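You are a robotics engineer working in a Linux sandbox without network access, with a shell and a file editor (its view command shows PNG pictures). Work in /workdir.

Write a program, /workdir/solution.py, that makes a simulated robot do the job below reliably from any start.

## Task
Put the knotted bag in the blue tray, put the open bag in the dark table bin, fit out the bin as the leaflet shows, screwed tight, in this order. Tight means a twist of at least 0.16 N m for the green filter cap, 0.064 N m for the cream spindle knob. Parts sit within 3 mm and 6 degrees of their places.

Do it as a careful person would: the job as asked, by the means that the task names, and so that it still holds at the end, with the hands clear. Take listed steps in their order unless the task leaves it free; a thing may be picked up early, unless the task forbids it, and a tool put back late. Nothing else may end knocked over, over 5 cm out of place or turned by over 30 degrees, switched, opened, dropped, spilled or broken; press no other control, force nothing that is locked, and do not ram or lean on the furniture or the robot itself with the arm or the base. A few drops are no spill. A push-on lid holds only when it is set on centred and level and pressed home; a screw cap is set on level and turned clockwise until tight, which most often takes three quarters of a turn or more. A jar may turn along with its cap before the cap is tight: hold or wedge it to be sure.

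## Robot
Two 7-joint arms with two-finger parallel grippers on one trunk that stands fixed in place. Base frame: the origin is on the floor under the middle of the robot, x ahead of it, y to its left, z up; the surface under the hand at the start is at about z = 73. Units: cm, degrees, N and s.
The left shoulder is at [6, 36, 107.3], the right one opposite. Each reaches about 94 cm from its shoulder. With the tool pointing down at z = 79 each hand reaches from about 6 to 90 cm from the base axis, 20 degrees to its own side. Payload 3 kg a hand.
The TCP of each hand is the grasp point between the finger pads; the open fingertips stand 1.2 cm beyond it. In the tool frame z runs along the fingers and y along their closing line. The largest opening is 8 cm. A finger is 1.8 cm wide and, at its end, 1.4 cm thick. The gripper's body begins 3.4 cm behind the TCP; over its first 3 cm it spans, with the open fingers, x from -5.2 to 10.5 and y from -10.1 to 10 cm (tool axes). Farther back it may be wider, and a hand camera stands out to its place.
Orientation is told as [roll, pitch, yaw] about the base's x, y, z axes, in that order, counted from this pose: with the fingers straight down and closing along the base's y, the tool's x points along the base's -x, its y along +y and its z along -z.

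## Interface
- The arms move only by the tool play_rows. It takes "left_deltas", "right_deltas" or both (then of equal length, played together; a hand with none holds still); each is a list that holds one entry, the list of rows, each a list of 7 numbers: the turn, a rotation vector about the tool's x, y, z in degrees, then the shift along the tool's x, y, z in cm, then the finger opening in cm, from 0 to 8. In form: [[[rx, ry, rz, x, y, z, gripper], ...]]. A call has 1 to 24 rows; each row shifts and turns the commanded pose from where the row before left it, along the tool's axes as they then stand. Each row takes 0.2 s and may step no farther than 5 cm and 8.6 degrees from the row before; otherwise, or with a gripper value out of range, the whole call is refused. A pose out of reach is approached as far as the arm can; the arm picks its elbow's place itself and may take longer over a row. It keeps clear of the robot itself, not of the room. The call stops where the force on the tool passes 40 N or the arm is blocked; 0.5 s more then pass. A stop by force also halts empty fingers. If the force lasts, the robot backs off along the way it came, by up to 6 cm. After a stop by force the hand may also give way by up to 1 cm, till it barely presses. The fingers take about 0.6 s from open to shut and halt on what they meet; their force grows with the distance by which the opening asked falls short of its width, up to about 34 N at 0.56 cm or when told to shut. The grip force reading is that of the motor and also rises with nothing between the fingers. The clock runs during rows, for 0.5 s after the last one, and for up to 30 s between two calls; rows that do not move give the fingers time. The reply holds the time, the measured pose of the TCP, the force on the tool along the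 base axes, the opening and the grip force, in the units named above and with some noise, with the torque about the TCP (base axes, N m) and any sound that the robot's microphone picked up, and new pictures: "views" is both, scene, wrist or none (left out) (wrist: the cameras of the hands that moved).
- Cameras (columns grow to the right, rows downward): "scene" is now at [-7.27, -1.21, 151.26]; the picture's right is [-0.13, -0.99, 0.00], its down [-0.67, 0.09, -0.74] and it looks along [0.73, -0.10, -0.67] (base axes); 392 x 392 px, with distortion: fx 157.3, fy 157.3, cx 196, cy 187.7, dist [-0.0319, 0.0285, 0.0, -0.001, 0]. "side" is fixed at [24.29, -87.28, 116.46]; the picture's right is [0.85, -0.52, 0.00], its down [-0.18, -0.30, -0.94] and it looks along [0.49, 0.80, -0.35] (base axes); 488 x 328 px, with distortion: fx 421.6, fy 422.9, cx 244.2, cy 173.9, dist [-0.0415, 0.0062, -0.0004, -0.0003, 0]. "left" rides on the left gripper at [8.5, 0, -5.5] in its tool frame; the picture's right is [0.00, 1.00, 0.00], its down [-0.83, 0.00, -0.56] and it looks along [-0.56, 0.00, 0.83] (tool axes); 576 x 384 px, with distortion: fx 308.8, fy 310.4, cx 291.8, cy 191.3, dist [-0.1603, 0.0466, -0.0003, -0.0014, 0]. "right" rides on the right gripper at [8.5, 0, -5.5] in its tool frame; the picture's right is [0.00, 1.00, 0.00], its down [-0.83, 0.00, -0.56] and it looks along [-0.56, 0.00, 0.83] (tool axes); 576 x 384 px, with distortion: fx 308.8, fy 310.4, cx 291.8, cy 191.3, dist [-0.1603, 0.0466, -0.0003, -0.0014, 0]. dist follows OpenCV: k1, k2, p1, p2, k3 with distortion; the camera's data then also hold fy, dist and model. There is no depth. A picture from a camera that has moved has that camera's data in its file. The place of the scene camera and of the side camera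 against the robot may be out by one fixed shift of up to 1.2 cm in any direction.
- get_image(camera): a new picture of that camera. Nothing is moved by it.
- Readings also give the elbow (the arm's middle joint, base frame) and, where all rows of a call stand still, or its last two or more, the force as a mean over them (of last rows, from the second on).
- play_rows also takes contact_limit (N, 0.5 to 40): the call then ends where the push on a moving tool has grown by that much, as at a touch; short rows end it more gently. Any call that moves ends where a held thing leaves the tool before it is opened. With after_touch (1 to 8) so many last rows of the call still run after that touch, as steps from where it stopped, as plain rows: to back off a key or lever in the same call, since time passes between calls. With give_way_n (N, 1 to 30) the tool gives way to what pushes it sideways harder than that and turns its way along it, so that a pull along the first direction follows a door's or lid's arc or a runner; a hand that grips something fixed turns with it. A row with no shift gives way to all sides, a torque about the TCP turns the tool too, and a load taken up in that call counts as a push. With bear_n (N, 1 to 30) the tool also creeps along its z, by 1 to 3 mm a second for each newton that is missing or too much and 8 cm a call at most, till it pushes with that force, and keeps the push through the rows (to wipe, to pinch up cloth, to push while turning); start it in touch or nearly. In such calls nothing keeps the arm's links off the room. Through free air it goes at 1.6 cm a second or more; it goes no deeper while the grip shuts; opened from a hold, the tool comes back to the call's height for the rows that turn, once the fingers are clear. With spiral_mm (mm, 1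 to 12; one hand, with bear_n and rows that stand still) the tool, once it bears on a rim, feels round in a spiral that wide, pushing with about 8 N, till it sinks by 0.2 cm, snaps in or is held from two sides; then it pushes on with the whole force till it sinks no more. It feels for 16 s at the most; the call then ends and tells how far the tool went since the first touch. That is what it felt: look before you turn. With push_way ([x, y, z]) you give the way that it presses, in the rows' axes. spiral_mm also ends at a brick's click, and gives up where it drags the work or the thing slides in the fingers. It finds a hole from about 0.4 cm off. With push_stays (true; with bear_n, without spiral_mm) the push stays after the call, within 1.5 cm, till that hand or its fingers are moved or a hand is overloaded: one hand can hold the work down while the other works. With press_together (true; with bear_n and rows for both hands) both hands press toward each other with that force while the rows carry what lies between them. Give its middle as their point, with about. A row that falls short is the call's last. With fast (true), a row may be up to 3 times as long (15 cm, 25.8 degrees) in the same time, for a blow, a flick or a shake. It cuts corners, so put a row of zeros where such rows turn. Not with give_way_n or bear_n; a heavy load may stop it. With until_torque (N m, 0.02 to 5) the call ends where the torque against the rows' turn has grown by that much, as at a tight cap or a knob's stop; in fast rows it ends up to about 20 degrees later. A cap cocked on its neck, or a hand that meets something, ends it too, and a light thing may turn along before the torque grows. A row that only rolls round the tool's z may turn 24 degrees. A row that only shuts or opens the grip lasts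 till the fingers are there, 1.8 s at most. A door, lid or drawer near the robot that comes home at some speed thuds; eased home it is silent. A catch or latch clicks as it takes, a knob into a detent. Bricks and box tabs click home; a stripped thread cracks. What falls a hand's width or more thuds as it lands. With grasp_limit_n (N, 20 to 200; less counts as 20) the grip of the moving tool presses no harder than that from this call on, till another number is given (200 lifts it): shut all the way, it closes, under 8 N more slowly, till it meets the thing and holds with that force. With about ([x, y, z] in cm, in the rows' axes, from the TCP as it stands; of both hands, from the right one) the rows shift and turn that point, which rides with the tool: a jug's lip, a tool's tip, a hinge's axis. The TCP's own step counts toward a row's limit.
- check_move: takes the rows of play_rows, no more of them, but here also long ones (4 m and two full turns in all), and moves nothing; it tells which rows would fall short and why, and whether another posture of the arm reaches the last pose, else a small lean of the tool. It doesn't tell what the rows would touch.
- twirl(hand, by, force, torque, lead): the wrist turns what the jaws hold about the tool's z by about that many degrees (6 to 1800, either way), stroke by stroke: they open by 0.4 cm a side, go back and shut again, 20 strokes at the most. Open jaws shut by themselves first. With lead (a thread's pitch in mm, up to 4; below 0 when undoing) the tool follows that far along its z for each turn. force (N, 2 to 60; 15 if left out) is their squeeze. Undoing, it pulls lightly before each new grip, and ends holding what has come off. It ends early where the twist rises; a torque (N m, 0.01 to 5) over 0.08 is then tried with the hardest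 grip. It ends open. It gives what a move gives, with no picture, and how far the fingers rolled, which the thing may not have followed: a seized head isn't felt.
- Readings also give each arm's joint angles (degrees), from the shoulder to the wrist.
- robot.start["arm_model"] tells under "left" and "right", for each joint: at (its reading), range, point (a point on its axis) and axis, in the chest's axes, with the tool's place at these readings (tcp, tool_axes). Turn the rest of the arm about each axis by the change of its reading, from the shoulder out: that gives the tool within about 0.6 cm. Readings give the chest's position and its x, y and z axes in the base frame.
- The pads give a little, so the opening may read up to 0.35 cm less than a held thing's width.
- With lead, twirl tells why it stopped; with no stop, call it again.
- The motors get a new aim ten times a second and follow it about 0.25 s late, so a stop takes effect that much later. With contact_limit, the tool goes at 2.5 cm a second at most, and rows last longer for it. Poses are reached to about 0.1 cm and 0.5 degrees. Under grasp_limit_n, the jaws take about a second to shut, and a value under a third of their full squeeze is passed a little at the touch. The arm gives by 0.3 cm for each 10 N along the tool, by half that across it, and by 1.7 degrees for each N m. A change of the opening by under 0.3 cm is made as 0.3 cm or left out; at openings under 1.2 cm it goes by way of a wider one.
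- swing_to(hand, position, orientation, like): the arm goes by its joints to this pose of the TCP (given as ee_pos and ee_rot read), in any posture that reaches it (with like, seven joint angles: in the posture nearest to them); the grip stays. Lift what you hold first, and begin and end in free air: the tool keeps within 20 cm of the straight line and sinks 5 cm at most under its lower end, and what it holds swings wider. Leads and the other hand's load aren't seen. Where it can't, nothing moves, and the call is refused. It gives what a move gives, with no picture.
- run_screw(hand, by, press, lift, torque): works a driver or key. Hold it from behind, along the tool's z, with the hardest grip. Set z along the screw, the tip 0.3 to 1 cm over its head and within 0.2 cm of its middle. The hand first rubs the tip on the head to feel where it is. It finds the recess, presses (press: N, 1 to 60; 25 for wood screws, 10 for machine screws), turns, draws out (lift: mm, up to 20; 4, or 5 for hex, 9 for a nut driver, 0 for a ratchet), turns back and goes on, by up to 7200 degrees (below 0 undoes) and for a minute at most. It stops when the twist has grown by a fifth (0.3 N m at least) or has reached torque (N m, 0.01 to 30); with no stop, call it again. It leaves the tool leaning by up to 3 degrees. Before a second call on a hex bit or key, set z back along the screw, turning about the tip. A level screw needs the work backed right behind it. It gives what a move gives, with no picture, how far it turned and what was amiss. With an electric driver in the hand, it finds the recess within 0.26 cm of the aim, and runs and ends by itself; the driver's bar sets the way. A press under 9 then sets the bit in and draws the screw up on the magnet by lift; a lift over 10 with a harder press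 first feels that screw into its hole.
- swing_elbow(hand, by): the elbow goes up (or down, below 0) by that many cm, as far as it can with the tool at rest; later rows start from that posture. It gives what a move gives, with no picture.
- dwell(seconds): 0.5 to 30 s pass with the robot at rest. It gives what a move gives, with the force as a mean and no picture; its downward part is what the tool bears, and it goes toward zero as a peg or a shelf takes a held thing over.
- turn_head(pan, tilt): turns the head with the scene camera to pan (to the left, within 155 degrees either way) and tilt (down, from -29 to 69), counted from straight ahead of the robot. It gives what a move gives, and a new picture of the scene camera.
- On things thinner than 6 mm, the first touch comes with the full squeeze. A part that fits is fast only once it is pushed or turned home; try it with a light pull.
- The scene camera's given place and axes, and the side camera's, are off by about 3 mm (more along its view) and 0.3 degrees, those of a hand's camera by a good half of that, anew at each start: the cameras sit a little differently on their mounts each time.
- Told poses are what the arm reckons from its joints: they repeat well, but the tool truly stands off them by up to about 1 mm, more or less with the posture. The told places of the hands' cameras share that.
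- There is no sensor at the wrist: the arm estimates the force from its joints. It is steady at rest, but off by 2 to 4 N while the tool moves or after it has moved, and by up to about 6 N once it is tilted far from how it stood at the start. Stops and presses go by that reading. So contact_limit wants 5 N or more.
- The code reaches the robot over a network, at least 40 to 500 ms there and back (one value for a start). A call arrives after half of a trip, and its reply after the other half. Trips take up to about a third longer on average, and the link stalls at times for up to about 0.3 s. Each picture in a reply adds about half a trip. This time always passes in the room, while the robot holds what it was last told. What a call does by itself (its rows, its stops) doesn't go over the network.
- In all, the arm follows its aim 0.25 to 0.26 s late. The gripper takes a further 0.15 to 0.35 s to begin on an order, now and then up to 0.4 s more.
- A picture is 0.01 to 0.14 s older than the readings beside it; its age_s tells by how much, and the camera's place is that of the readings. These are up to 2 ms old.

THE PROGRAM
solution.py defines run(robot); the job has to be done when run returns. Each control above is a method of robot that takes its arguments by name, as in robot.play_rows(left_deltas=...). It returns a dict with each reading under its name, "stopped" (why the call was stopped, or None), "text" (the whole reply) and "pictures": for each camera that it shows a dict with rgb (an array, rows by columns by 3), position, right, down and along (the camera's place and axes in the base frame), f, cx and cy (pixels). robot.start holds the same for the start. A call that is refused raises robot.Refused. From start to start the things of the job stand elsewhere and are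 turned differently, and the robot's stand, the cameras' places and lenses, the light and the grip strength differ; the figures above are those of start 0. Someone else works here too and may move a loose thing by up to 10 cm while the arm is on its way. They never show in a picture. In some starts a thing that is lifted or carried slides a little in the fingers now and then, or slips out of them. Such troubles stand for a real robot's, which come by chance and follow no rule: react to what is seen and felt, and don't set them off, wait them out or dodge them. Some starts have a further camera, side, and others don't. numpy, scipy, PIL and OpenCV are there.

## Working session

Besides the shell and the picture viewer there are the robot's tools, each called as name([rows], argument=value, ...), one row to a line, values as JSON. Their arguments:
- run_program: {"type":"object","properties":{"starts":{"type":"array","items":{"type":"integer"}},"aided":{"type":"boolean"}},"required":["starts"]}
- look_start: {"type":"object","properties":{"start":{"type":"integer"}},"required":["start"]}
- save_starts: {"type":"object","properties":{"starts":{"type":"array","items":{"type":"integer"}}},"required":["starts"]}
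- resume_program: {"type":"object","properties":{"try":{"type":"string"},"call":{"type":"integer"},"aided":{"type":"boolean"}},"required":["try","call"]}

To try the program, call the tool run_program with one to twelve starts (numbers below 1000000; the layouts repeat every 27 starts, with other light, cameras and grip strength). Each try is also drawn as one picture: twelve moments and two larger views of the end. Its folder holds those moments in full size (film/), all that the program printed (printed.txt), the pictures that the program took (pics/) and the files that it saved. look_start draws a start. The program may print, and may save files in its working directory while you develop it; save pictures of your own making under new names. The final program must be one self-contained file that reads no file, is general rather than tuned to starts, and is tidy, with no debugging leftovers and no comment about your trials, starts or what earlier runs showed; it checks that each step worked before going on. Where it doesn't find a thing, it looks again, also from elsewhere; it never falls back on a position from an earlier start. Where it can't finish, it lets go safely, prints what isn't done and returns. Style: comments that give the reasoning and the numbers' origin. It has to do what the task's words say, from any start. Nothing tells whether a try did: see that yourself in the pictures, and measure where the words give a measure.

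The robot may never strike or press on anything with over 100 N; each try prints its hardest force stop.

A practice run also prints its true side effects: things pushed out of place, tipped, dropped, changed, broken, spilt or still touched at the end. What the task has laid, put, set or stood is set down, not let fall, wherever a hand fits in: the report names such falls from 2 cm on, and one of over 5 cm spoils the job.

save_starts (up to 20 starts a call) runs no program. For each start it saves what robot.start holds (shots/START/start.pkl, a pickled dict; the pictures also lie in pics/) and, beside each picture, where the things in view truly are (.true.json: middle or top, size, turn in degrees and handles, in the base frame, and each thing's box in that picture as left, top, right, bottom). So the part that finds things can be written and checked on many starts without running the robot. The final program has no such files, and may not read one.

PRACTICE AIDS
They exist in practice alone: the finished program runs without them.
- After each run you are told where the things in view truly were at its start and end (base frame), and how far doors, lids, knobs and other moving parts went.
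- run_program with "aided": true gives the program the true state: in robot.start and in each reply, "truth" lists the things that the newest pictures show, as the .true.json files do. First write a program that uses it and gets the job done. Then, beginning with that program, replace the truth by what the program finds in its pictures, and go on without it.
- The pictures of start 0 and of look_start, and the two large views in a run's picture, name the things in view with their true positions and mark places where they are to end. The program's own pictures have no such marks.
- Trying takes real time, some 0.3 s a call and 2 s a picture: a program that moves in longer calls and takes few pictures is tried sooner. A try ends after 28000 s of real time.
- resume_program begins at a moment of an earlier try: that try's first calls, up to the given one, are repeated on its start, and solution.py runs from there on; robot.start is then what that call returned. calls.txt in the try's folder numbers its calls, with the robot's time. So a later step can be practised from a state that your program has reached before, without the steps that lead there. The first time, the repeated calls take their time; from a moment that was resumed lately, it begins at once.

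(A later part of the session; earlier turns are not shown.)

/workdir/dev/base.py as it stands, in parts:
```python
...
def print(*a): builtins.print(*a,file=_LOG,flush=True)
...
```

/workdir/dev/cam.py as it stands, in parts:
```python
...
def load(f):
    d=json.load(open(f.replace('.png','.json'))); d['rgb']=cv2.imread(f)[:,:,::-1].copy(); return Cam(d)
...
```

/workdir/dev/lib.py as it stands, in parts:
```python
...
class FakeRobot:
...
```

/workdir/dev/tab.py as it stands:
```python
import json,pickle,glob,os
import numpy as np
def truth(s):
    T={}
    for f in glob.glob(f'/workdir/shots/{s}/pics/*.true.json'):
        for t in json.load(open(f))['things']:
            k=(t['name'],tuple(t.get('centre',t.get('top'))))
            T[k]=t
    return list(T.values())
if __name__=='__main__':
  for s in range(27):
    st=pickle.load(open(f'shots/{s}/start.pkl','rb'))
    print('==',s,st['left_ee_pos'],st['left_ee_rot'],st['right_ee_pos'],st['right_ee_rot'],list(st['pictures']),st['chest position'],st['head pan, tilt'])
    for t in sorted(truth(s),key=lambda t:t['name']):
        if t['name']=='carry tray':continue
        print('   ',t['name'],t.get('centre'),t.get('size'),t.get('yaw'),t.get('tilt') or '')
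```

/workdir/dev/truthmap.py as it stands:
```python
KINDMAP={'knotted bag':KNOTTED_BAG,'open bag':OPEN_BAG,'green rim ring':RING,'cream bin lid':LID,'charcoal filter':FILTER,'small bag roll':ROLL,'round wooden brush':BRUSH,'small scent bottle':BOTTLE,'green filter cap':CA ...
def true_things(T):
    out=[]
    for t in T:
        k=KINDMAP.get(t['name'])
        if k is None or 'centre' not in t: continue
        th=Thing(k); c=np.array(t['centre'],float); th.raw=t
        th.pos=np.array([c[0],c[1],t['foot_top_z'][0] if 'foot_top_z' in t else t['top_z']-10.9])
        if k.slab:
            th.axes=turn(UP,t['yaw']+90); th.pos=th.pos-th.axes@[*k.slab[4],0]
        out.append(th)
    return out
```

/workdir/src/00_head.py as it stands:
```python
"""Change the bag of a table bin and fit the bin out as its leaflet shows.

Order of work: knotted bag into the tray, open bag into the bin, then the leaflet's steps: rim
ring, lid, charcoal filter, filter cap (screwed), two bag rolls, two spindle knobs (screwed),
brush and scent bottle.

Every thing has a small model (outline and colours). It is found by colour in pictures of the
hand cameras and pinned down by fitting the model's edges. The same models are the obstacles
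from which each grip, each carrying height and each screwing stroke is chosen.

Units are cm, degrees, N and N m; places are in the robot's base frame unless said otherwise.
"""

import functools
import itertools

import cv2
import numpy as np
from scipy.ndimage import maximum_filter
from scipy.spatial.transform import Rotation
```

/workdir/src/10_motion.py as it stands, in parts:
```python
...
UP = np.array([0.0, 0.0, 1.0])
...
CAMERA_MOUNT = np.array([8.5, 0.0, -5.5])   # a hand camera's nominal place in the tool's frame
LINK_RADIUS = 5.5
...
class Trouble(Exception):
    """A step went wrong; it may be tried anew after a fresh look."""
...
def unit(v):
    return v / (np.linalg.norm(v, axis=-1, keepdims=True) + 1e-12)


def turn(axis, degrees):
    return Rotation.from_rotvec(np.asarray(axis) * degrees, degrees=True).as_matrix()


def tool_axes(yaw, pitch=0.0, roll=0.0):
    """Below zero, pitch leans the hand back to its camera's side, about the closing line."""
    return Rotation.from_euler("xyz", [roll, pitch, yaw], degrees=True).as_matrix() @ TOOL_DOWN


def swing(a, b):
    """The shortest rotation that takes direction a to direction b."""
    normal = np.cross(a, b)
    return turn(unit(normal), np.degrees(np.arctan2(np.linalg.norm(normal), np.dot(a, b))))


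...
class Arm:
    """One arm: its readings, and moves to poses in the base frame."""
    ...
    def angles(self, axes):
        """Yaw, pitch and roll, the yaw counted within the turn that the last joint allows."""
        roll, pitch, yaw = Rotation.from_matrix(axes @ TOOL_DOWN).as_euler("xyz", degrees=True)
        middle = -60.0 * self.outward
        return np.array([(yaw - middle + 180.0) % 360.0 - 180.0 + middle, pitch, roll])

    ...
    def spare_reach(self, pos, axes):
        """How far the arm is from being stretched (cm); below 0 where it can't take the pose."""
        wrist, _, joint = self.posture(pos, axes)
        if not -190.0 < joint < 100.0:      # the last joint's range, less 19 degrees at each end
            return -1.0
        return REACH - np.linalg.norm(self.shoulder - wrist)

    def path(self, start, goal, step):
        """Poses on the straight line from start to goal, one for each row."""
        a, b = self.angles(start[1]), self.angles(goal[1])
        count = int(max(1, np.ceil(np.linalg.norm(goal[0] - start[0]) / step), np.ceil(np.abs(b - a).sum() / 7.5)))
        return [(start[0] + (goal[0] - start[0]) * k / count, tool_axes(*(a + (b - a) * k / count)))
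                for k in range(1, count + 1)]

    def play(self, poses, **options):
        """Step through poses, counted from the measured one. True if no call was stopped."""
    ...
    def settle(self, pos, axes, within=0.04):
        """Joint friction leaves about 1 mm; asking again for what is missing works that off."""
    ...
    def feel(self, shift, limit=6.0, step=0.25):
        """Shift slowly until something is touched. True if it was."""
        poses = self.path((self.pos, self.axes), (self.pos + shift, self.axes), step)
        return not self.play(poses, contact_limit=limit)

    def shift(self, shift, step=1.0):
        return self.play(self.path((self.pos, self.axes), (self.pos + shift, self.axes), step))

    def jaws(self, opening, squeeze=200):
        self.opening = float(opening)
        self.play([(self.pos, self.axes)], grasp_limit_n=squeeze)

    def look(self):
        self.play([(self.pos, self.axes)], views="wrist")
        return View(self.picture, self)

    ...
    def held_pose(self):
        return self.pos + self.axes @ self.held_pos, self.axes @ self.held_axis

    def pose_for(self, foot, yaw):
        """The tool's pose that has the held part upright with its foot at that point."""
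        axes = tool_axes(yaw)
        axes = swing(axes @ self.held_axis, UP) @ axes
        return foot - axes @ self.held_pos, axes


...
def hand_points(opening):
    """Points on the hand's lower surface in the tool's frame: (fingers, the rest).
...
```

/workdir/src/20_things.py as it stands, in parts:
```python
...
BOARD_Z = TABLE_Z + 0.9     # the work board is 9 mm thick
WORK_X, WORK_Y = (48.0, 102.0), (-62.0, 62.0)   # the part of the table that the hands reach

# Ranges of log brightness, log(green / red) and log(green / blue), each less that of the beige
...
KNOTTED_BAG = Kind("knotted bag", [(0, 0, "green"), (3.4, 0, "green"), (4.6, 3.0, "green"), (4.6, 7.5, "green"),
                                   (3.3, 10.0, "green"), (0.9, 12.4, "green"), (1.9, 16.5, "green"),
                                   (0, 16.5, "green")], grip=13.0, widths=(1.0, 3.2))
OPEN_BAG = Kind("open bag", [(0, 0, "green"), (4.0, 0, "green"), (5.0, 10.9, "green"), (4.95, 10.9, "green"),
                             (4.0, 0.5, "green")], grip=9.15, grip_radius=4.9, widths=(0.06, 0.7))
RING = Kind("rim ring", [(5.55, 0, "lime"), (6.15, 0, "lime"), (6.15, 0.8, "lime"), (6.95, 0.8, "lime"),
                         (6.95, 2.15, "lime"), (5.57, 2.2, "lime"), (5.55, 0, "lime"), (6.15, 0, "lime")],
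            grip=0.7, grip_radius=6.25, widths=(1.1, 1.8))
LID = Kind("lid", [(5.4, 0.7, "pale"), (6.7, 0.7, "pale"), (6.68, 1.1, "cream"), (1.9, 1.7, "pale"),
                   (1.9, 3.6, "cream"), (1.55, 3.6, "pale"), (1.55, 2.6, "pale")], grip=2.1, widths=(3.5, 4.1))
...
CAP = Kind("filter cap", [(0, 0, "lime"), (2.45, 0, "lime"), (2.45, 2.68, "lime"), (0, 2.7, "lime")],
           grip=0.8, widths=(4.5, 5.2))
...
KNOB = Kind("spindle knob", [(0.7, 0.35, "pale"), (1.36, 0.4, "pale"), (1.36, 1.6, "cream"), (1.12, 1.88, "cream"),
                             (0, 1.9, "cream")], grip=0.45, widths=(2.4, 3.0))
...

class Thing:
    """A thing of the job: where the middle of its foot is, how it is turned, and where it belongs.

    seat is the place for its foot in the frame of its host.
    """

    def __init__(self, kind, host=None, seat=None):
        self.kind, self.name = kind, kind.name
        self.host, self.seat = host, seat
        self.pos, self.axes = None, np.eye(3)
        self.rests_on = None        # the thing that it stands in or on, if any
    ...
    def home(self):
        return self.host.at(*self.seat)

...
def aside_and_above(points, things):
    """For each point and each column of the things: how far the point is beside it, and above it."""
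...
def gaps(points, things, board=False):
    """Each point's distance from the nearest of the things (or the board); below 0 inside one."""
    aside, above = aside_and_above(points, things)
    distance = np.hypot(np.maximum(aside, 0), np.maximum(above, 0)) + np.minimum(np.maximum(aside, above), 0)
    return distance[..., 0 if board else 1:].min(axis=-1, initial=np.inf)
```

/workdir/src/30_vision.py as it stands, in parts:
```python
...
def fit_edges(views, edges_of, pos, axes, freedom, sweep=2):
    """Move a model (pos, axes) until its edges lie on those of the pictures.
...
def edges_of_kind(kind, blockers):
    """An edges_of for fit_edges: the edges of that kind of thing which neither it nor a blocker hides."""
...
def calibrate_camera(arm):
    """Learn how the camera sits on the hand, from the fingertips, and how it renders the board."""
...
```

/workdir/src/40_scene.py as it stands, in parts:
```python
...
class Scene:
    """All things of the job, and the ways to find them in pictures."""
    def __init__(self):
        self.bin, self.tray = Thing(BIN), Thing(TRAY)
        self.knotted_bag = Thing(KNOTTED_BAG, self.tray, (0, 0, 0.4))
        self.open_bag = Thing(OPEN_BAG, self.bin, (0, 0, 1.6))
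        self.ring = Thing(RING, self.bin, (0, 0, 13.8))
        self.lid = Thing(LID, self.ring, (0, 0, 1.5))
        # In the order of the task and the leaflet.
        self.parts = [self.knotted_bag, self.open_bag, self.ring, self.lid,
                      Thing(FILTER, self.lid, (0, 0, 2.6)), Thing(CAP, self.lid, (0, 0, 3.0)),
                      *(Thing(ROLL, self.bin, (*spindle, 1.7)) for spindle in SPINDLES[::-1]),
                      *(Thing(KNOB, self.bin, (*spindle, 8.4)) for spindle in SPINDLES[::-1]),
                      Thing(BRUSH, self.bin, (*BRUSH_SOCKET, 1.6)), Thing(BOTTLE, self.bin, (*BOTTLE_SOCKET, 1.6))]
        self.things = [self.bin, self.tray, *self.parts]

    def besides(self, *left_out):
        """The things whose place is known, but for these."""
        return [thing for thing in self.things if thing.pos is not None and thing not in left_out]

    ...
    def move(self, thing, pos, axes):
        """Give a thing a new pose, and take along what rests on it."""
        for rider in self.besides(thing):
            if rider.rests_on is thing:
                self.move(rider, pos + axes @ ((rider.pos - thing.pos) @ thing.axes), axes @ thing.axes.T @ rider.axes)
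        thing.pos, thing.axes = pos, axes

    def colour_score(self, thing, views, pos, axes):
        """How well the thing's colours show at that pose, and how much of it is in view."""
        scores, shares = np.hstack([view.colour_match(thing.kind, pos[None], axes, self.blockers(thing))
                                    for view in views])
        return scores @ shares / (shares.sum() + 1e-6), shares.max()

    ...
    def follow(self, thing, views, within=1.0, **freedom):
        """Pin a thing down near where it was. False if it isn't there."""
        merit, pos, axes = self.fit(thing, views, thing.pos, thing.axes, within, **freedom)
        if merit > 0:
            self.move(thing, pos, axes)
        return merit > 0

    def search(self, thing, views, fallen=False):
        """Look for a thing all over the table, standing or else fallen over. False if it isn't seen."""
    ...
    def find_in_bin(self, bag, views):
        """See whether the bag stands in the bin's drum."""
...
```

```bash
cd /workdir && python - <<'EOF'
p='src/20_things.py'; s=open(p).read()
s=s.replace('''(4.0, 0.5, "green")], grip=9.15''','''(4.0, 0.5, "pale"), (2.6, 0.3, "green"), (0, 0.3, "green")],
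                grip=9.15''')
s=s.replace('''WORK_X, WORK_Y = (48.0, 102.0), (-62.0, 62.0)   # the part of the table that the hands reach
''','''WORK_X, WORK_Y = (48.0, 98.0), (-62.0, 62.0)    # the part of the table that the hands reach
''')
open(p,'w').write(s)
p='src/40_scene.py'; s=open(p).read()
s=s.replace('''        self.things = [self.bin, self.tray, *self.parts]
''','''        # In the order of search: the large ones first, since they hide and resemble the small ones.
        self.things = [self.bin, self.tray, *sorted(self.parts, key=lambda part: -part.kind.radius * part.kind.height)]
''')
open(p,'w').write(s)
EOF
cat > src/50_plan.py <<'EOF'


# ------------------------------------------------------------------ planning

YAW_STEP = 10.0


def fingertip_drop(pitch):
    """How far the lowest corner of a fingertip lies under the TCP."""
    return 0.95 * np.cos(np.radians(pitch)) + 0.9 * abs(np.sin(np.radians(pitch)))


def grip_pose(kind, foot, axis, yaw, pitch, side=0):
    """The tool's pose for gripping a standing part; side tells which wall a wall grip takes."""
    axes = swing(UP, axis) @ tool_axes(yaw, pitch)
    return foot + (kind.grip + fingertip_drop(pitch)) * axis + side * kind.grip_radius * axes[:, 1], axes


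def room(arm, poses, opening, things, touched):
    """For each pose the least of the margins (cm) that the arm has there; below 0 it won't do.

    The fingers may meet the touched things; nothing else of the arm may meet anything.
    """
    spare = np.array([arm.spare_reach(*pose) for pose in poses])
    pos, axes = (np.array(column)[spare >= 0] for column in zip(*poses))
    if len(pos):
        fingers, body = (pos[:, None] + points @ axes.transpose(0, 2, 1) for points in hand_points(round(opening, 1)))
        links = np.array([arm.links(*pose) for pose in zip(pos, axes)])
        spare[spare >= 0] = np.min([spare[spare >= 0],
                                    gaps(fingers, [t for t in things if t not in touched]).min(axis=1) - 0.15,
                                    gaps(body, things, board=True).min(axis=1) - 0.3,
                                    gaps(links, things, board=True).min(axis=1) - LINK_RADIUS - 0.5], axis=0)
    return spare


def yaws_of(arm):
    return np.arange(-170.0, 171.0, YAW_STEP) - 60.0 * arm.outward


def longest_stroke(yaws, margins):
    """The first and the last yaw of the longest clockwise turn that stays in the clear."""
    runs = [[yaw for yaw, _ in run] for clear, run in itertools.groupby(zip(yaws, margins), lambda x: x[1] > 0.4)
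            if clear]
    run = max(runs, key=len, default=[0.0])
    middle, half = np.mean(run), min(np.ptp(run) / 2, 80.0)
    return middle + half, middle - half


Grip = collections.namedtuple("Grip", "merit arm pitch side opening pick_yaw put_yaw")


def plan_grip(scene, arm, part):
    """The best way for this arm to take a standing part and set it in its seat, or None.

    The parts are round, so the yaw may differ between taking and setting; the pitch may not.
    """
    kind, yaws, grips = part.kind, yaws_of(arm), []
    stack = [thing for thing in scene.besides(part) if thing.base is part.host.base]
    # The fingers reach into the drum or grip just over the seat; only its neighbours are in their way.
    at_seat = [thing for thing in stack if thing is part.host or np.linalg.norm((thing.pos - part.home)[:2]) < 2]
    present_yaw = arm.angles(arm.axes)[0]
    for pitch, side in itertools.product((0, -5, 5, -10, 10, -15, 15, -20, 20, -25, 25, -30, 30, -35, -40),
                                         (-1, 1) if kind.grip_radius else (0,)):
        put = room(arm, [grip_pose(kind, part.home, UP, yaw, pitch, side) for yaw in yaws],
                   kind.widths[1] + 0.8, scene.besides(part), at_seat)
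        if put.max() < 0:
            continue
        put_merit, cost = np.minimum(put, 1.2), 0.012 * abs(pitch)
        if kind in TIGHT:
            first, last = longest_stroke(yaws, put)
            put_merit = np.where(np.abs(yaws - first) <= YAW_STEP / 2, min(first - last, 100.0) / 80.0, -9.0)
        for spare in (2.6, 1.2):
            opening = kind.widths[1] + spare
            pick = room(arm, [grip_pose(kind, part.pos, part.axes[:, 2], yaw, pitch, side) for yaw in yaws],
                        opening, scene.besides(), [part, part.rests_on, part.base])
            merits = (np.minimum(np.minimum(pick, 1.2)[:, None], put_merit) + 0.3 * np.minimum(pick, 1.2)[:, None]
                      + 0.3 * put_merit + 0.1 * spare - cost
                      - 0.001 * np.abs(yaws[:, None] - yaws) - 0.0005 * np.abs(yaws[:, None] - present_yaw))
            merits[(pick < 0)[:, None] | (put_merit <= 0)] = -np.inf
            i, j = np.unravel_index(merits.argmax(), merits.shape)
            if np.isfinite(merits[i, j]):
                grips.append(Grip(merits[i, j], arm, pitch, side, opening, yaws[i], yaws[j]))
    return max(grips, key=lambda grip: grip.merit, default=None)


def crossing_height(scene, arm, goal, margin=2.0):
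    """The least height of the TCP at which hand, load and forearm pass over everything to the goal."""
    own = np.vstack(hand_points(round(arm.opening, 1)))
    if arm.held is not None:
        own = np.vstack([own, arm.held_pos + arm.held.kind.hull @ swing(UP, arm.held_axis).T])
    height = -np.inf
    for pos, axes in [(arm.pos, arm.axes)] + arm.path((arm.pos, arm.axes), goal, 2.0):
        for points, size in ((pos + own @ axes.T, 0.0), (arm.links(pos, axes), LINK_RADIUS)):
            aside, above = aside_and_above(points, scene.besides(arm.held))
            height = max(height, pos[2] + size + margin - above[aside < size + margin].min())
    return height
EOF
cat > src/60_job.py <<'EOF'


# ------------------------------------------------------------------- the job

class Job:
    def __init__(self, robot):
        self.scene = Scene()
        self.arms = [Arm(robot, "left"), Arm(robot, "right")]

    # ---- getting about

    def travel(self, arm, pos, axes):
        """Up as far as is needed, across, and down to the pose."""
        height = max(crossing_height(self.scene, arm, (pos, axes)), min(arm.pos[2], pos[2]))
        start, end = (np.array([*point[:2], max(point[2], height)]) for point in (arm.pos, pos))
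        step = 3.0 if arm.held is None else 2.0
        if start[2] > arm.pos[2] + 0.2:
            arm.move((start, arm.axes), step=step)
        arm.move((end, axes), step=step)
        if end[2] > pos[2] + 0.2:
            arm.move((pos, axes), step=1.5)

    def park(self, arm):
        place = np.array([45.0, 47.0 * arm.outward, 105.0])
        if np.linalg.norm(arm.pos - place) > 3:
            self.travel(arm, place, tool_axes(0))

    def clear_way_for(self, arm):
        for other in self.arms:
            if other is not arm:
                self.park(other)

    # ---- finding things

    def lookouts(self):
        """Bring both cameras to one place after another high over the board."""
        for x, aside, z, pitch in ((62, 22, 116, 15), (68, 33, 112, 8), (56, 16, 108, 5), (52, 42, 112, 10)):
            middle = 0.0 if self.scene.bin.pos is None else np.clip(self.scene.bin.pos[1] - 5.5, -12, 12)
            # The hand that has farther to go inward waits for the other to make room.
            for arm in sorted(self.arms, key=lambda arm: (arm.pos[1] - middle) * arm.outward):
                axes = tool_axes(0, pitch)
                if arm.held is None:
                    arm.opening = 8.0
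                self.travel(arm, np.array([x, middle + aside * arm.outward, z]) - axes @ CAMERA_MOUNT, axes)
            yield

    def survey(self, wanted, views=()):
        """Find the wanted things from above, from at least two places and more if need be."""
        scene, views, missing = self.scene, list(views), list(wanted)
        for count, _ in enumerate(self.lookouts()):
            for arm in self.arms:
                if not arm.board_hue.any():
                    calibrate_camera(arm)
                views.append(arm.look())
            if count:
                missing = [thing for thing in missing if not self.find(thing, views)]
                if not missing:
                    return
        raise Trouble("not seen: " + ", ".join(thing.name for thing in missing))

    def find(self, thing, views):
        scene = self.scene
        if thing is scene.knotted_bag and scene.bin.pos is not None and scene.find_in_bin(thing, views):
            return True
        return scene.search(thing, views)

    def find_again(self, thing, views):
        """A thing isn't where it was: look for it in these views, else from above."""
        if not self.find(thing, views):
            self.survey([thing], views)

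    def check_neighbours(self, view, *known):
        """Notice loose things that are no longer where they were."""
        for thing in self.scene.besides(*known):
            if thing.rests_on is None:
                score, share = self.scene.colour_score(thing, [view], thing.pos, thing.axes)
                if share > 0.7 and score < 0.3:
                    self.find_again(thing, [view])

    # ---- taking a part

    def choose_grip(self, part):
        grips = [grip for arm in self.arms if (grip := plan_grip(self.scene, arm, part))]
        if not grips:
            raise Trouble(f"no grip on the {part.name} is free and in reach")
        # Of two hands that can, the one on the part's side of the bin has the clearer way.
        return max(grips, key=lambda grip: grip.merit + 0.5 * (
            grip.arm.outward * (part.pos[1] + part.home[1] - 2 * self.scene.bin.pos[1]) > 0))

    def take(self, part):
        """Come down on the part, looking at it on the way, and grip it. Returns the grip."""
        scene, kind = self.scene, part.kind
        for _ in range(5):
            grip = self.choose_grip(part)
            arm, expected = grip.arm, part.pos

            def pose(lift=0.0):
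                pos, axes = grip_pose(kind, part.pos, part.axes[:, 2], grip.pick_yaw, grip.pitch, grip.side)
                return pos + lift * UP, axes

            self.clear_way_for(arm)
            arm.opening = 8.0
            self.travel(arm, *pose(max(8.0, BOARD_Z + 14.0 - pose()[0][2])))
            views = [arm.look()]
            self.check_neighbours(views[0], part)
            there = self.see(part, views)
            if there and np.linalg.norm(part.pos - expected) < 1.0:
                arm.opening = grip.opening
                self.descend(arm, *pose(kind.height - kind.grip + 1.0))
                views.append(arm.look())
                there = self.see(part, views[1:]) and self.see(part, views)
            if not there:
                self.find_again(part, views[-1:])
            elif np.linalg.norm(part.pos - expected) < 1.0:
                break
        else:
            raise Trouble(f"the {part.name} is never where it was last seen")

        self.descend(arm, *pose())
        arm.settle(*pose(), within=0.06)
        arm.jaws(0.0, squeeze=20 if kind is KNOTTED_BAG else 200)
        if not kind.widths[0] < arm.width < kind.widths[1]:
            raise Trouble(f"the jaws closed to {arm.width:.1f} cm on the {part.name}")
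        # The jaws centre the part and set it square between them.
        arm.held, part.rests_on = part, None
        arm.held_pos = (part.pos - arm.pos) @ arm.axes * [1, 0, 1] - [0, grip.side * kind.grip_radius, 0]
        arm.held_axis = unit(part.axes[:, 2] @ arm.axes * [1, 0, 1])
        return grip

    def see(self, part, views):
        if part is self.scene.knotted_bag and part.rests_on is self.scene.bin:
            return self.scene.follow(self.scene.bin, views) and self.scene.find_in_bin(part, views[:1])
        return self.scene.follow(part, views, height=0.3 * (len(views) - 1) + 0.5 * (part.kind is RING),
                                 tilt=6.0 * (part.kind is RING))

    def descend(self, arm, pos, axes):
        if not arm.play(arm.path((arm.pos, arm.axes), (pos, axes), 0.5), contact_limit=8.0):
            raise Trouble(f"the {arm.side} hand met something on its way down")

    # ---- setting a part in its seat

    def see_held(self, arm, view):
        """See how the part lies in the fingers; it can slide and tip only along the pads."""
        part = arm.held
        foot, axis = arm.held_pose()
        x, y, z = arm.axes.T
        pivot = np.cross(y, foot - arm.pos)
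        freedom = [np.r_[0.5 * x, 0, 0, 0], np.r_[0.8 * z, 0, 0, 0], np.radians(6) * np.r_[pivot, y]]
        foot, axes, found = fit_edges([view], edges_of_kind(part.kind, ()), foot, swing(UP, axis), freedom, sweep=3)
        return (foot - arm.pos) @ arm.axes, axes[:, 2] @ arm.axes, found

    def sight_seat(self, arm, yaw):
        """Hover with the part beside and then over its seat, and pin the seat down."""
        scene, part = self.scene, arm.held
        base = part.host.base
        for _ in range(3):
            views, expected = [], part.home
            rim = -aside_and_above(part.home + part.kind.hull * [1, 1, 0], scene.besides(part))[1][
                aside_and_above(part.home + part.kind.hull * [1, 1, 0], scene.besides(part))[0] < 0.5].min()
            for back, lift in ((part.kind.radius, 5.0), (0.0, 1.0)):
                pos, axes = arm.pose_for(part.home + (rim + lift) * UP, yaw)
                self.travel(arm, pos - back * tool_axes(yaw)[:, 0], axes)
                arm.settle(pos - back * tool_axes(yaw)[:, 0], axes, within=0.1)
                views.append(arm.look())
                part.pos, axis = arm.held_pose()
                part.axes = swing(UP, axis)
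                self.see_held(arm, views[-1])
                if not scene.follow(base, views[-1:]):
                    self.find_again(base, views[-1:])
                    break
            else:
                if part.host is not base:
                    scene.follow(part.host, views[-1:], within=0.3)
                return rim
        raise Trouble(f"the {base.name} is never where it was last seen")

    def insert(self, arm, yaw, press):
        """Lower the part into its seat. Where it lands on the rim, try again a little to each side."""
        part = arm.held
        rim = self.sight_seat(arm, yaw)
        tries = [(0.0, 0.0)] + [(radius * np.cos(angle), radius * np.sin(angle)) for radius, count in ((0.1, 6), (0.2, 10))
                                for angle in np.linspace(0, 2 * np.pi, count, endpoint=False)]
        height = rim + 0.4
        for x, y in tries:
            arm.settle(*arm.pose_for(part.home + [x, y, height], yaw))
            arm.feel(-(height + 0.8) * UP)
            height = arm.held_pose()[0][2] - part.home[2]
            if height < 0.3:
                arm.feel(-1.5 * UP, limit=press, step=0.1)
                return
            arm.shift(0.3 * UP)
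            height += 0.3
        raise Trouble(f"the {part.name} does not go into its seat")

    def let_go(self, arm, opening=None):
        part, arm.held = arm.held, None
        arm.jaws(opening or arm.width + 1.0)
        return part

    def leave(self, arm, part):
        """Rise from a part that has been set in its seat, and see that it is there."""
        part.pos, part.axes, part.rests_on = part.home, np.eye(3), part.host
        arm.move((arm.pos + 4.0 * UP, arm.axes), step=1.0)
        arm.opening = 8.0
        arm.move((arm.pos + 4.0 * UP, arm.axes))
        view = arm.look()
        self.scene.fit(part, [view], part.pos, part.axes, 0.5)

    def screw(self, arm, grip):
        part, kind, yaws = arm.held, arm.held.kind, yaws_of(arm)
        part.pos, part.axes = arm.held_pose()[0], np.eye(3)
        centre = part.pos.copy()
        margins = room(arm, [grip_pose(kind, centre, UP, yaw, grip.pitch) for yaw in yaws], kind.widths[1] + 0.8,
                       self.scene.besides(part), [t for t in self.scene.besides() if np.linalg.norm((t.pos - centre)[:2]) < 2] + [part.host])
        first, last = longest_stroke(yaws, margins)
        for stroke in range(14):
            arm.shift(-0.3 * UP)
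            over = 0
            while arm.angles(arm.axes)[0] > last + 2:
                pos, axes = arm.pos, arm.axes
                arm.play([(pos - 0.0025 * k * UP, turn(UP, -3 * k) @ axes) for k in range(1, 6)], until_torque=3 * TIGHT[kind])
                if arm.stopped:
                    over += 1
                    if over > 1:
                        break
            arm.shift(0.3 * UP)
            self.let_go(arm)
            if over > 1:
                return
            z = arm.pos[2]
            arm.move((np.r_[centre[:2], z], tool_axes(first, grip.pitch)))
            arm.settle(np.r_[centre[:2], z], tool_axes(first, grip.pitch))
            arm.look()
            arm.jaws(0.0)
            arm.held = part
        self.let_go(arm)

    def fit(self, part):
        grip = self.take(part)
        arm = grip.arm
        if part is self.scene.knotted_bag:
            self.sight_seat(arm, grip.put_yaw)
            arm.feel(-3.0 * UP)
            self.let_go(arm, 6.0)
        elif part is self.scene.open_bag:
            # It hangs a little toward the pinch. The fingers widen upward, so at the end the pinch
            # goes inward to pass the rim; the film yields.
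            arm.held_pos[1] *= 4.4 / OPEN_BAG.grip_radius
            self.sight_seat(arm, grip.put_yaw)
            self.descend(arm, *arm.pose_for(part.home + 4.5 * UP, grip.put_yaw))
            arm.held_pos[1] *= 3.0 / 4.4
            self.descend(arm, *arm.pose_for(part.home + 0.2 * UP, grip.put_yaw))
            self.let_go(arm)
        else:
            self.insert(arm, grip.put_yaw, 22.0 if part.kind in (RING, LID) else 10.0)
            if part.kind in TIGHT:
                self.screw(arm, grip)
            else:
                self.let_go(arm)
        self.leave(arm, part)

    def run(self):
        self.survey(self.scene.things)
        for part in self.scene.parts:
            self.fit(part)


def run(robot):
    Job(robot).run()
EOF
sed -i 's/^import functools/import collections\nimport functools/' src/00_head.py
python - <<'EOF'
p='/workdir/src/20_things.py'; s=open(p).read()
s=s.replace('''

class Thing:''','''TIGHT = {CAP: 0.16, KNOB: 0.064}    # the task's least twists


class Thing:''').replace("\n\nTIGHT","\nTIGHT")
open(p,'w').write(s)
EOF
cat > dev/hook.py <<'EOF'


# ======== development only
import pickle, time, traceback, builtins
np.set_printoptions(precision=2, suppress=True, linewidth=250)
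_LOG = open('log.txt', 'w'); _REC = []; _S = {'truth': [], 'n': 0, 'clock': 0, 'last': {}}
def log(*a): builtins.print(f"[{_S['n']} {_S['clock']:.0f}s]", *a, file=_LOG, flush=True)
_NAMES = {'knotted bag':'knotted bag','open bag':'open bag','rim ring':'green rim ring','lid':'cream bin lid','filter':'charcoal filter','bag roll':'small bag roll','brush':'round wooden brush','scent bottle':'small scent bottle','filter cap':'green filter cap','spindle knob':'cream spindle knob','tray':'blue tray','bin':'dark table bin'}
def _true(thing, pos=None):
    pos = thing.pos if pos is None else pos
    c = []
    for t in _S['truth']:
        if t['name'] == _NAMES[thing.name] and 'centre' in t:
            p = np.array([*t['centre'][:2], t['foot_top_z'][0] if 'foot_top_z' in t else t.get('top_z', 0) - 10.9])
            if thing.kind.slab: p = p - turn(UP, t['yaw'] + 90) @ [*thing.kind.slab[4], 0]
            c.append((np.linalg.norm(p - pos), p, t))
    if not c: return ''
    _, p, t = min(c, key=lambda x: x[0])
    return f"ERR {pos - p} yaw {t.get('yaw')} tilt {t.get('tilt', '')}"
class _Spy:
    def __init__(s, r): s.r = r; s.start = r.start; s.Refused = r.Refused
    def __getattr__(s, name):
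        def call(**k):
            r = getattr(s.r, name)(**k); _S['n'] += 1; _S['clock'] = r.get('clock', _S['clock'])
            h = k.get('hand') or ('left' if 'left_deltas' in k else 'right'); rows = k.get(h + '_deltas', [[]])[0]
            extra = [l for l in r['text'].split('\n') if not l.startswith(('left_', 'right_', 'chest', 'head', 'clock', 'left joints', 'right joints', 'picture')) and l.strip()]
            extra = ['TOUCH' if 'changed by as much as was asked' in l and 'force' in l else l for l in extra]
            o = {a: b for a, b in k.items() if 'deltas' not in a}
            log('    .', h[0], len(rows), np.array(r[h + '_ee_pos']), np.array(r[h + '_ee_rot']), 'F', np.array(r[h + '_ft_force']), 'T', r[h + '_wrist_torque'], 'w', r[h + '_gripper_width'], *[f'{a[:7]}={b}' for a, b in o.items()], *extra)
            if r.get('truth'): _S['truth'] = r['truth']
            return r
        return call
def _wrap(owner, name, after=None, before=None):
    f = owner[name] if isinstance(owner, dict) else getattr(owner, name)
    def g(*a, **k):
        if before: before(*a, **k)
        t0 = time.process_time(); r = f(*a, **k); _S['dt'] = time.process_time() - t0
        if after: after(r, *a, **k)
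        return r
    if isinstance(owner, dict): owner[name] = g
    else: setattr(owner, name, g)
def _rec(v, a):
    sc = _S['job'].scene
    _REC.append(dict(n=_S['n'], side=a.side, pic=a.picture, pos=a.pos, axes=a.axes, width=a.width, mount=a.mount, hue=a.board_hue, truth=_S['truth'],
                     held=a.held and (a.held.name, a.held_pos.copy(), a.held_axis.copy()), step=_S.get('step'),
                     scene=[(t.name, t.pos, t.axes, t.rests_on and sc.things.index(t.rests_on)) for t in sc.things]))
_wrap(Arm, 'look', _rec)
_wrap(globals(), 'calibrate_camera', lambda r, a: log('calib', a.side, a.mount - CAMERA_MOUNT, r, a.board_hue))
_wrap(globals(), 'fit_edges', lambda r, *a, **k: _S.update(found=r[2]))
_wrap(Scene, 'fit', lambda r, s, t, v, pos, *a, **k: log('  fit', t.name, len(v), f"merit {r[0]:.2f} edges {_S['found']:.2f}", r[1], 'd', r[1] - pos, 'axis', r[2][:, 2], f"yaw {np.degrees(np.arctan2(r[2][1,0],r[2][0,0])):.1f}", _true(t, r[1])))
_wrap(Scene, 'search', lambda r, s, t, v, **k: log(' search', t.name, r, k, f"{_S['dt']:.1f}s"))
_wrap(Job, 'choose_grip', lambda r, j, p: log(' grip', p.name, r.arm.side, [round(float(x), 2) for x in r if not isinstance(x, Arm)], f"{_S['dt']:.1f}s"))
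_wrap(Job, 'see_held', lambda r, j, a, v: log('  held', a.held.name, a.held_pos, a.held_axis, '->', r, _true(a.held, a.held_pose()[0])))
_wrap(Job, 'fit', before=lambda j, p: (log('STEP', p.name), _S.update(step=j.scene.parts.index(p))))
for _n in ('survey', 'find_again', 'sight_seat', 'insert', 'screw', 'leave', 'recover', 'stand_up'):
    if hasattr(Job, _n): _wrap(Job, _n, before=lambda *a, _n=_n, **k: log(' ' + _n, *[x.name for x in a if isinstance(x, Thing)]))
_wrap(Trouble, '__init__', before=lambda s, *a: log('TROUBLE', *a))
_wrap(Job, '__init__', before=lambda j, r: _S.update(job=j))
_run = run
def run(robot):
    try:
        _run(_Spy(robot))
    except BaseException:
        log(traceback.format_exc()); raise
    finally:
        log('END cpu', round(time.process_time()))
        pickle.dump(dict(start={k: v for k, v in robot.start.items() if k != 'pictures'}, rec=_REC), open('views.pkl', 'wb'))
EOF
cat > dev/t6.py <<'EOF'
# planner on all true layouts
from lib import *
import time,sys
from multiprocessing import Pool
def scene_of(T):
    sc=Scene(); T=list(T)
    for t in sc.things:
        c=[u for u in T if u.kind is t.kind]
        if c: T.remove(c[0]); t.pos,t.axes=c[0].pos,c[0].axes
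    sc.knotted_bag.rests_on=sc.bin
    return sc
def one(s):
    st=pickle.load(open(f'/workdir/shots/{s}/start.pkl','rb')); j=Job(FakeRobot(st)); j.scene=sc=scene_of(true_things(truth(s))); out=f'{s}: '; t0=time.time()
    if sc.bin.pos is None: sc.bin.pos=np.r_[sc.knotted_bag.pos[:2],BOARD_Z]
    for p in sc.parts:
        if p.pos is not None:
            try:
                g=j.choose_grip(p); out+=f'{p.name[-3:]} {g.arm.side[0]}{g.merit:.1f},{g.pitch},{g.pick_yaw:.0f},{g.put_yaw:.0f} '
            except Trouble as e: out+=p.name+' NONE!!! '
        p.pos,p.axes,p.rests_on=p.home,np.eye(3),p.host
    return out+f'{time.time()-t0:.0f}s'
if __name__=='__main__': print('\n'.join(Pool(2).map(one,eval(sys.argv[1]))))
EOF
cd dev; time python t6.py "range(27)" 2>&1 | tail -30
```

```text
0: bag l1.3,-15,0,0 bag l0.9,0,30,30 ing l2.2,0,0,0 lid NONE!!! ter r2.2,0,0,0 cap r2.1,0,150,150 oll r1.7,-30,120,110 oll r1.0,-25,-30,70 nob r1.2,25,130,-40 nob r0.5,-30,80,110 ush r2.1,0,60,60 tle r2.1,0,60,60 17s
1: bag l1.3,0,0,0 bag l0.9,0,-20,-20 ing l2.2,0,0,0 lid l2.1,-10,10,10 ter r2.0,-10,50,50 cap r2.0,-10,50,90 oll r1.7,-35,90,90 oll r0.8,-25,-30,70 nob r0.9,-25,100,110 nob r1.4,-25,10,110 ush r2.1,0,10,60 tle r2.1,0,60,60 17s
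2: bag l1.3,0,0,0 bag l0.9,0,-20,-20 ing l2.2,0,10,10 lid l2.1,-10,10,10 ter r2.1,-10,0,0 cap r2.0,-10,20,90 oll r1.7,-35,40,90 oll r1.0,-25,-30,70 nob r0.9,-25,70,110 nob r0.8,25,60,-70 ush r2.1,0,60,60 tle r2.1,0,60,60 18s
3: bag l1.3,0,0,0 bag l0.9,0,-20,-20 ing l2.2,0,-20,-20 lid l2.1,-10,10,10 ter r2.1,-10,0,0 cap r2.0,-10,-20,90 oll r1.7,-35,30,90 oll r1.0,-25,70,70 nob r0.9,-25,100,110 nob r1.4,-25,90,110 ush r2.1,0,60,60 tle r2.1,0,60,60 18s
4: bag l1.3,0,0,0 bag l0.9,0,-20,-20 ing l2.2,0,-40,-40 lid l1.8,-15,10,10 ter r2.0,0,-40,-40 cap r2.1,0,160,160 oll r1.7,-30,110,110 oll r1.0,-25,-30,70 nob r1.1,-25,110,120 nob r0.8,25,60,-70 ush r2.1,0,60,60 tle r2.1,0,60,60 18s
5: bag l1.3,0,0,0 bag l0.9,0,-20,-20 ing l1.5,30,-160,-160 lid NONE!!! ter r1.9,-25,30,30 cap r1.7,-30,30,80 oll r1.1,-35,60,80 oll r0.3,-25,80,70 nob r0.4,-25,80,80 nob r0.7,30,70,-70 ush r2.1,0,60,60 tle r2.0,-10,50,50 14s
6: bag l1.3,0,0,0 bag l0.9,0,-20,-20 ing l2.2,0,10,10 lid l1.8,-15,10,10 ter r1.6,10,-100,-70 cap r2.1,0,120,160 oll r1.7,-30,110,110 oll r1.0,-25,60,70 nob r1.1,-25,80,120 nob r1.4,-25,110,110 ush r2.1,0,60,60 tle r2.1,0,60,60 18s
7: bag l1.3,0,0,0 bag l0.9,0,-20,-20 ing l2.2,0,-10,-10 lid l2.1,-10,10,10 ter r2.1,-10,0,0 cap r2.0,-10,30,90 oll r1.6,-30,30,100 oll r0.3,-25,80,70 nob r0.9,-25,80,110 nob r0.8,25,80,-70 ush r2.2,0,60,60 tle r2.2,0,60,60 18s
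8: bag l1.3,0,0,0 bag l0.9,0,-20,-20 ing l2.2,0,-20,-20 lid l1.8,-15,10,10 ter r2.0,-15,10,10 cap r1.9,0,-60,160 oll r1.7,-30,80,110 oll r1.0,-25,110,70 nob r1.0,-25,120,120 nob r1.4,-25,100,110 ush r2.1,0,60,60 tle r2.1,0,60,60 16s
9: bag l1.3,-15,0,0 bag l0.9,0,30,30 ing l2.2,0,50,50 lid NONE!!! ter r1.8,-10,-30,-20 cap r2.0,-10,50,90 oll r1.7,-35,60,90 oll r0.8,-25,-60,70 nob r0.8,-25,90,100 nob r1.4,-25,20,110 ush r2.1,0,60,60 tle r2.1,0,60,60 14s
10: bag l1.3,0,0,0 bag l0.9,0,-20,-20 ing l2.2,0,-30,-30 lid l1.8,-15,10,10 ter r2.1,-5,0,0 cap r2.0,-5,-30,120 oll r1.7,-30,110,110 oll r0.6,-25,90,70 nob r1.0,-25,30,120 nob r0.9,25,30,-70 ush r2.1,0,50,60 tle r2.2,0,60,60 17s
11: bag l1.3,-15,0,0 bag l0.9,0,30,30 ing l1.3,0,50,50 lid NONE!!! ter r1.4,20,150,150 cap r2.0,-10,70,90 oll r1.7,-35,90,90 oll r1.4,-30,-30,80 nob r0.7,-25,50,100 nob r1.4,-25,100,110 ush r2.0,-10,0,60 tle r2.1,0,60,60 13s
12: bag l1.3,0,0,0 bag l0.9,0,-20,-20 ing l2.2,0,10,10 lid l1.8,-15,10,10 ter r2.1,0,-30,-30 cap r2.1,0,150,160 oll r1.7,-30,110,110 oll r1.0,-25,-30,70 nob r1.0,-25,70,120 nob r0.8,25,60,-70 ush r2.1,0,60,60 tle r2.1,0,60,60 18s
13: bag l1.3,0,0,0 bag l0.9,0,-20,-20 ing l2.2,0,-20,-20 lid l1.8,-15,10,10 ter r2.1,0,-30,-30 cap r2.1,0,140,160 oll r1.7,-30,90,110 oll r0.9,-25,150,70 nob r0.7,25,40,-60 nob r1.4,-25,110,110 ush r2.1,0,60,60 tle r2.1,0,60,60 18s
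14: bag l1.3,0,0,0 bag l0.9,0,-20,-20 ing l2.2,0,-30,-30 lid l1.8,-15,10,10 ter r2.1,0,0,0 cap r2.0,0,-30,160 oll r1.7,-30,110,110 oll r0.6,-25,70,70 nob r1.1,-25,90,120 nob r1.4,-25,80,110 ush r2.1,0,40,60 tle r2.1,0,60,60 16s
15: bag l1.3,0,0,0 bag l0.9,0,-20,-20 ing l2.2,0,20,20 lid l1.8,-15,10,10 ter r2.1,-5,0,0 cap r2.1,0,50,160 oll r1.7,-30,120,110 oll r1.0,-25,110,70 nob r0.6,30,190,-60 nob r1.4,-25,10,110 ush r2.1,0,60,60 tle r2.1,0,60,60 18s
16: bag l1.3,0,0,0 bag l0.9,0,-20,-20 ing l2.2,0,-10,-10 lid l1.8,-15,10,10 ter r2.1,0,-50,-50 cap r2.1,0,160,160 oll r1.7,-30,110,110 oll r0.7,-25,80,70 nob r0.7,25,160,-60 nob r0.8,25,70,-70 ush r2.1,0,60,60 tle r2.1,0,60,60 17s
17: bag l1.3,-15,0,0 bag l0.9,0,30,30 ing l2.2,0,0,0 lid NONE!!! ter r2.2,0,10,10 cap r1.9,10,140,140 oll r1.7,-30,120,110 oll r1.0,-25,-30,70 nob r1.4,25,-40,-40 nob r1.4,-25,100,110 ush r2.1,0,60,60 tle r2.1,0,60,60 18s
18: bag l1.3,0,0,0 bag l0.9,0,-20,-20 ing l2.2,0,-20,-20 lid l1.8,-15,10,10 ter r2.1,-5,-30,-30 cap r2.1,0,130,160 oll r1.7,-30,110,110 oll r1.0,-25,-30,70 nob r1.0,-25,70,120 nob r1.4,-25,110,110 ush r2.1,0,70,70 tle r2.1,0,60,60 17s
19: bag l1.3,0,0,0 bag l0.9,0,-20,-20 ing l2.2,0,10,10 lid l1.8,-15,10,10 ter r2.1,-5,0,0 cap r2.1,0,110,160 oll r1.7,-30,90,110 oll r0.3,-20,-60,70 nob r1.1,-25,120,120 ush r2.1,0,60,60 tle r2.1,0,60,60 17s
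20: bag l1.3,0,0,0 bag l0.9,0,-20,-20 ing l2.2,0,10,10 lid l1.8,-15,10,10 ter r2.1,-5,10,10 cap r2.1,0,60,160 oll r1.7,-30,110,110 oll r1.0,-25,-30,70 nob r0.6,-30,70,120 nob r1.4,-25,40,110 ush r2.1,0,60,60 tle r2.1,0,60,60 19s
21: bag l1.3,0,0,0 bag l0.9,0,-20,-20 ing l2.2,0,-30,-30 lid l1.8,-15,10,10 ter r2.0,-15,10,10 cap r2.1,0,150,160 oll r1.7,-30,110,110 oll r1.0,-25,-30,70 nob r1.1,-25,120,120 nob r1.4,-25,100,110 ush r2.1,0,60,60 tle r2.1,0,60,60 17s
22: bag l1.3,0,0,0 bag l0.9,0,-20,-20 ing l2.2,0,0,0 lid l1.8,-15,10,10 ter r2.1,-5,-40,-40 cap r2.1,-5,120,120 oll r1.7,-30,100,110 oll r1.0,-25,-20,70 nob r1.1,-25,120,120 nob r1.4,-25,110,110 ush r2.1,0,60,60 tle r2.1,0,60,60 17s
23: bag l1.3,0,0,0 bag l0.9,0,-20,-20 ing l2.2,0,0,0 lid l0.7,-20,10,10 ter r2.2,0,-30,-30 cap r2.1,5,150,150 oll r1.7,-30,110,110 oll r1.0,-25,-50,70 nob r1.3,25,-60,-50 nob r0.8,25,60,-70 ush r2.1,0,60,60 tle r2.1,0,60,60 17s
24: bag l1.3,0,0,0 bag l0.9,0,-20,-20 ing l2.2,0,0,0 lid l1.8,-15,10,10 ter r2.1,0,0,0 cap r1.9,5,160,210 oll r1.7,-30,120,110 oll r1.0,-25,70,70 nob r1.0,-25,50,120 nob r1.4,-25,110,110 ush r2.2,0,60,60 tle r2.2,0,60,60 18s
25: bag l1.3,-15,0,0 bag l0.9,0,30,30 ing l2.2,0,10,10 lid NONE!!! ter r2.2,0,-20,-20 cap r2.0,10,140,140 oll r1.7,-30,120,110 oll r0.9,-25,70,70 nob r1.3,-25,40,140 nob r0.8,25,70,-70 ush r2.1,0,60,60 tle r2.1,0,60,60 15s
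26: bag l1.3,0,0,0 bag l0.9,0,-20,-20 ing l2.0,10,-130,-130 lid NONE!!! ter r1.8,-20,-30,30 cap r1.0,-20,-20,50 oll r1.1,-35,60,80 oll r1.4,-30,-30,80 nob r0.4,-25,80,80 nob r1.4,-25,40,110 ush r2.1,0,60,60 tle r2.0,-10,50,50 13s
real	4m3.964s
user	6m43.158s
sys	0m43.479s
```

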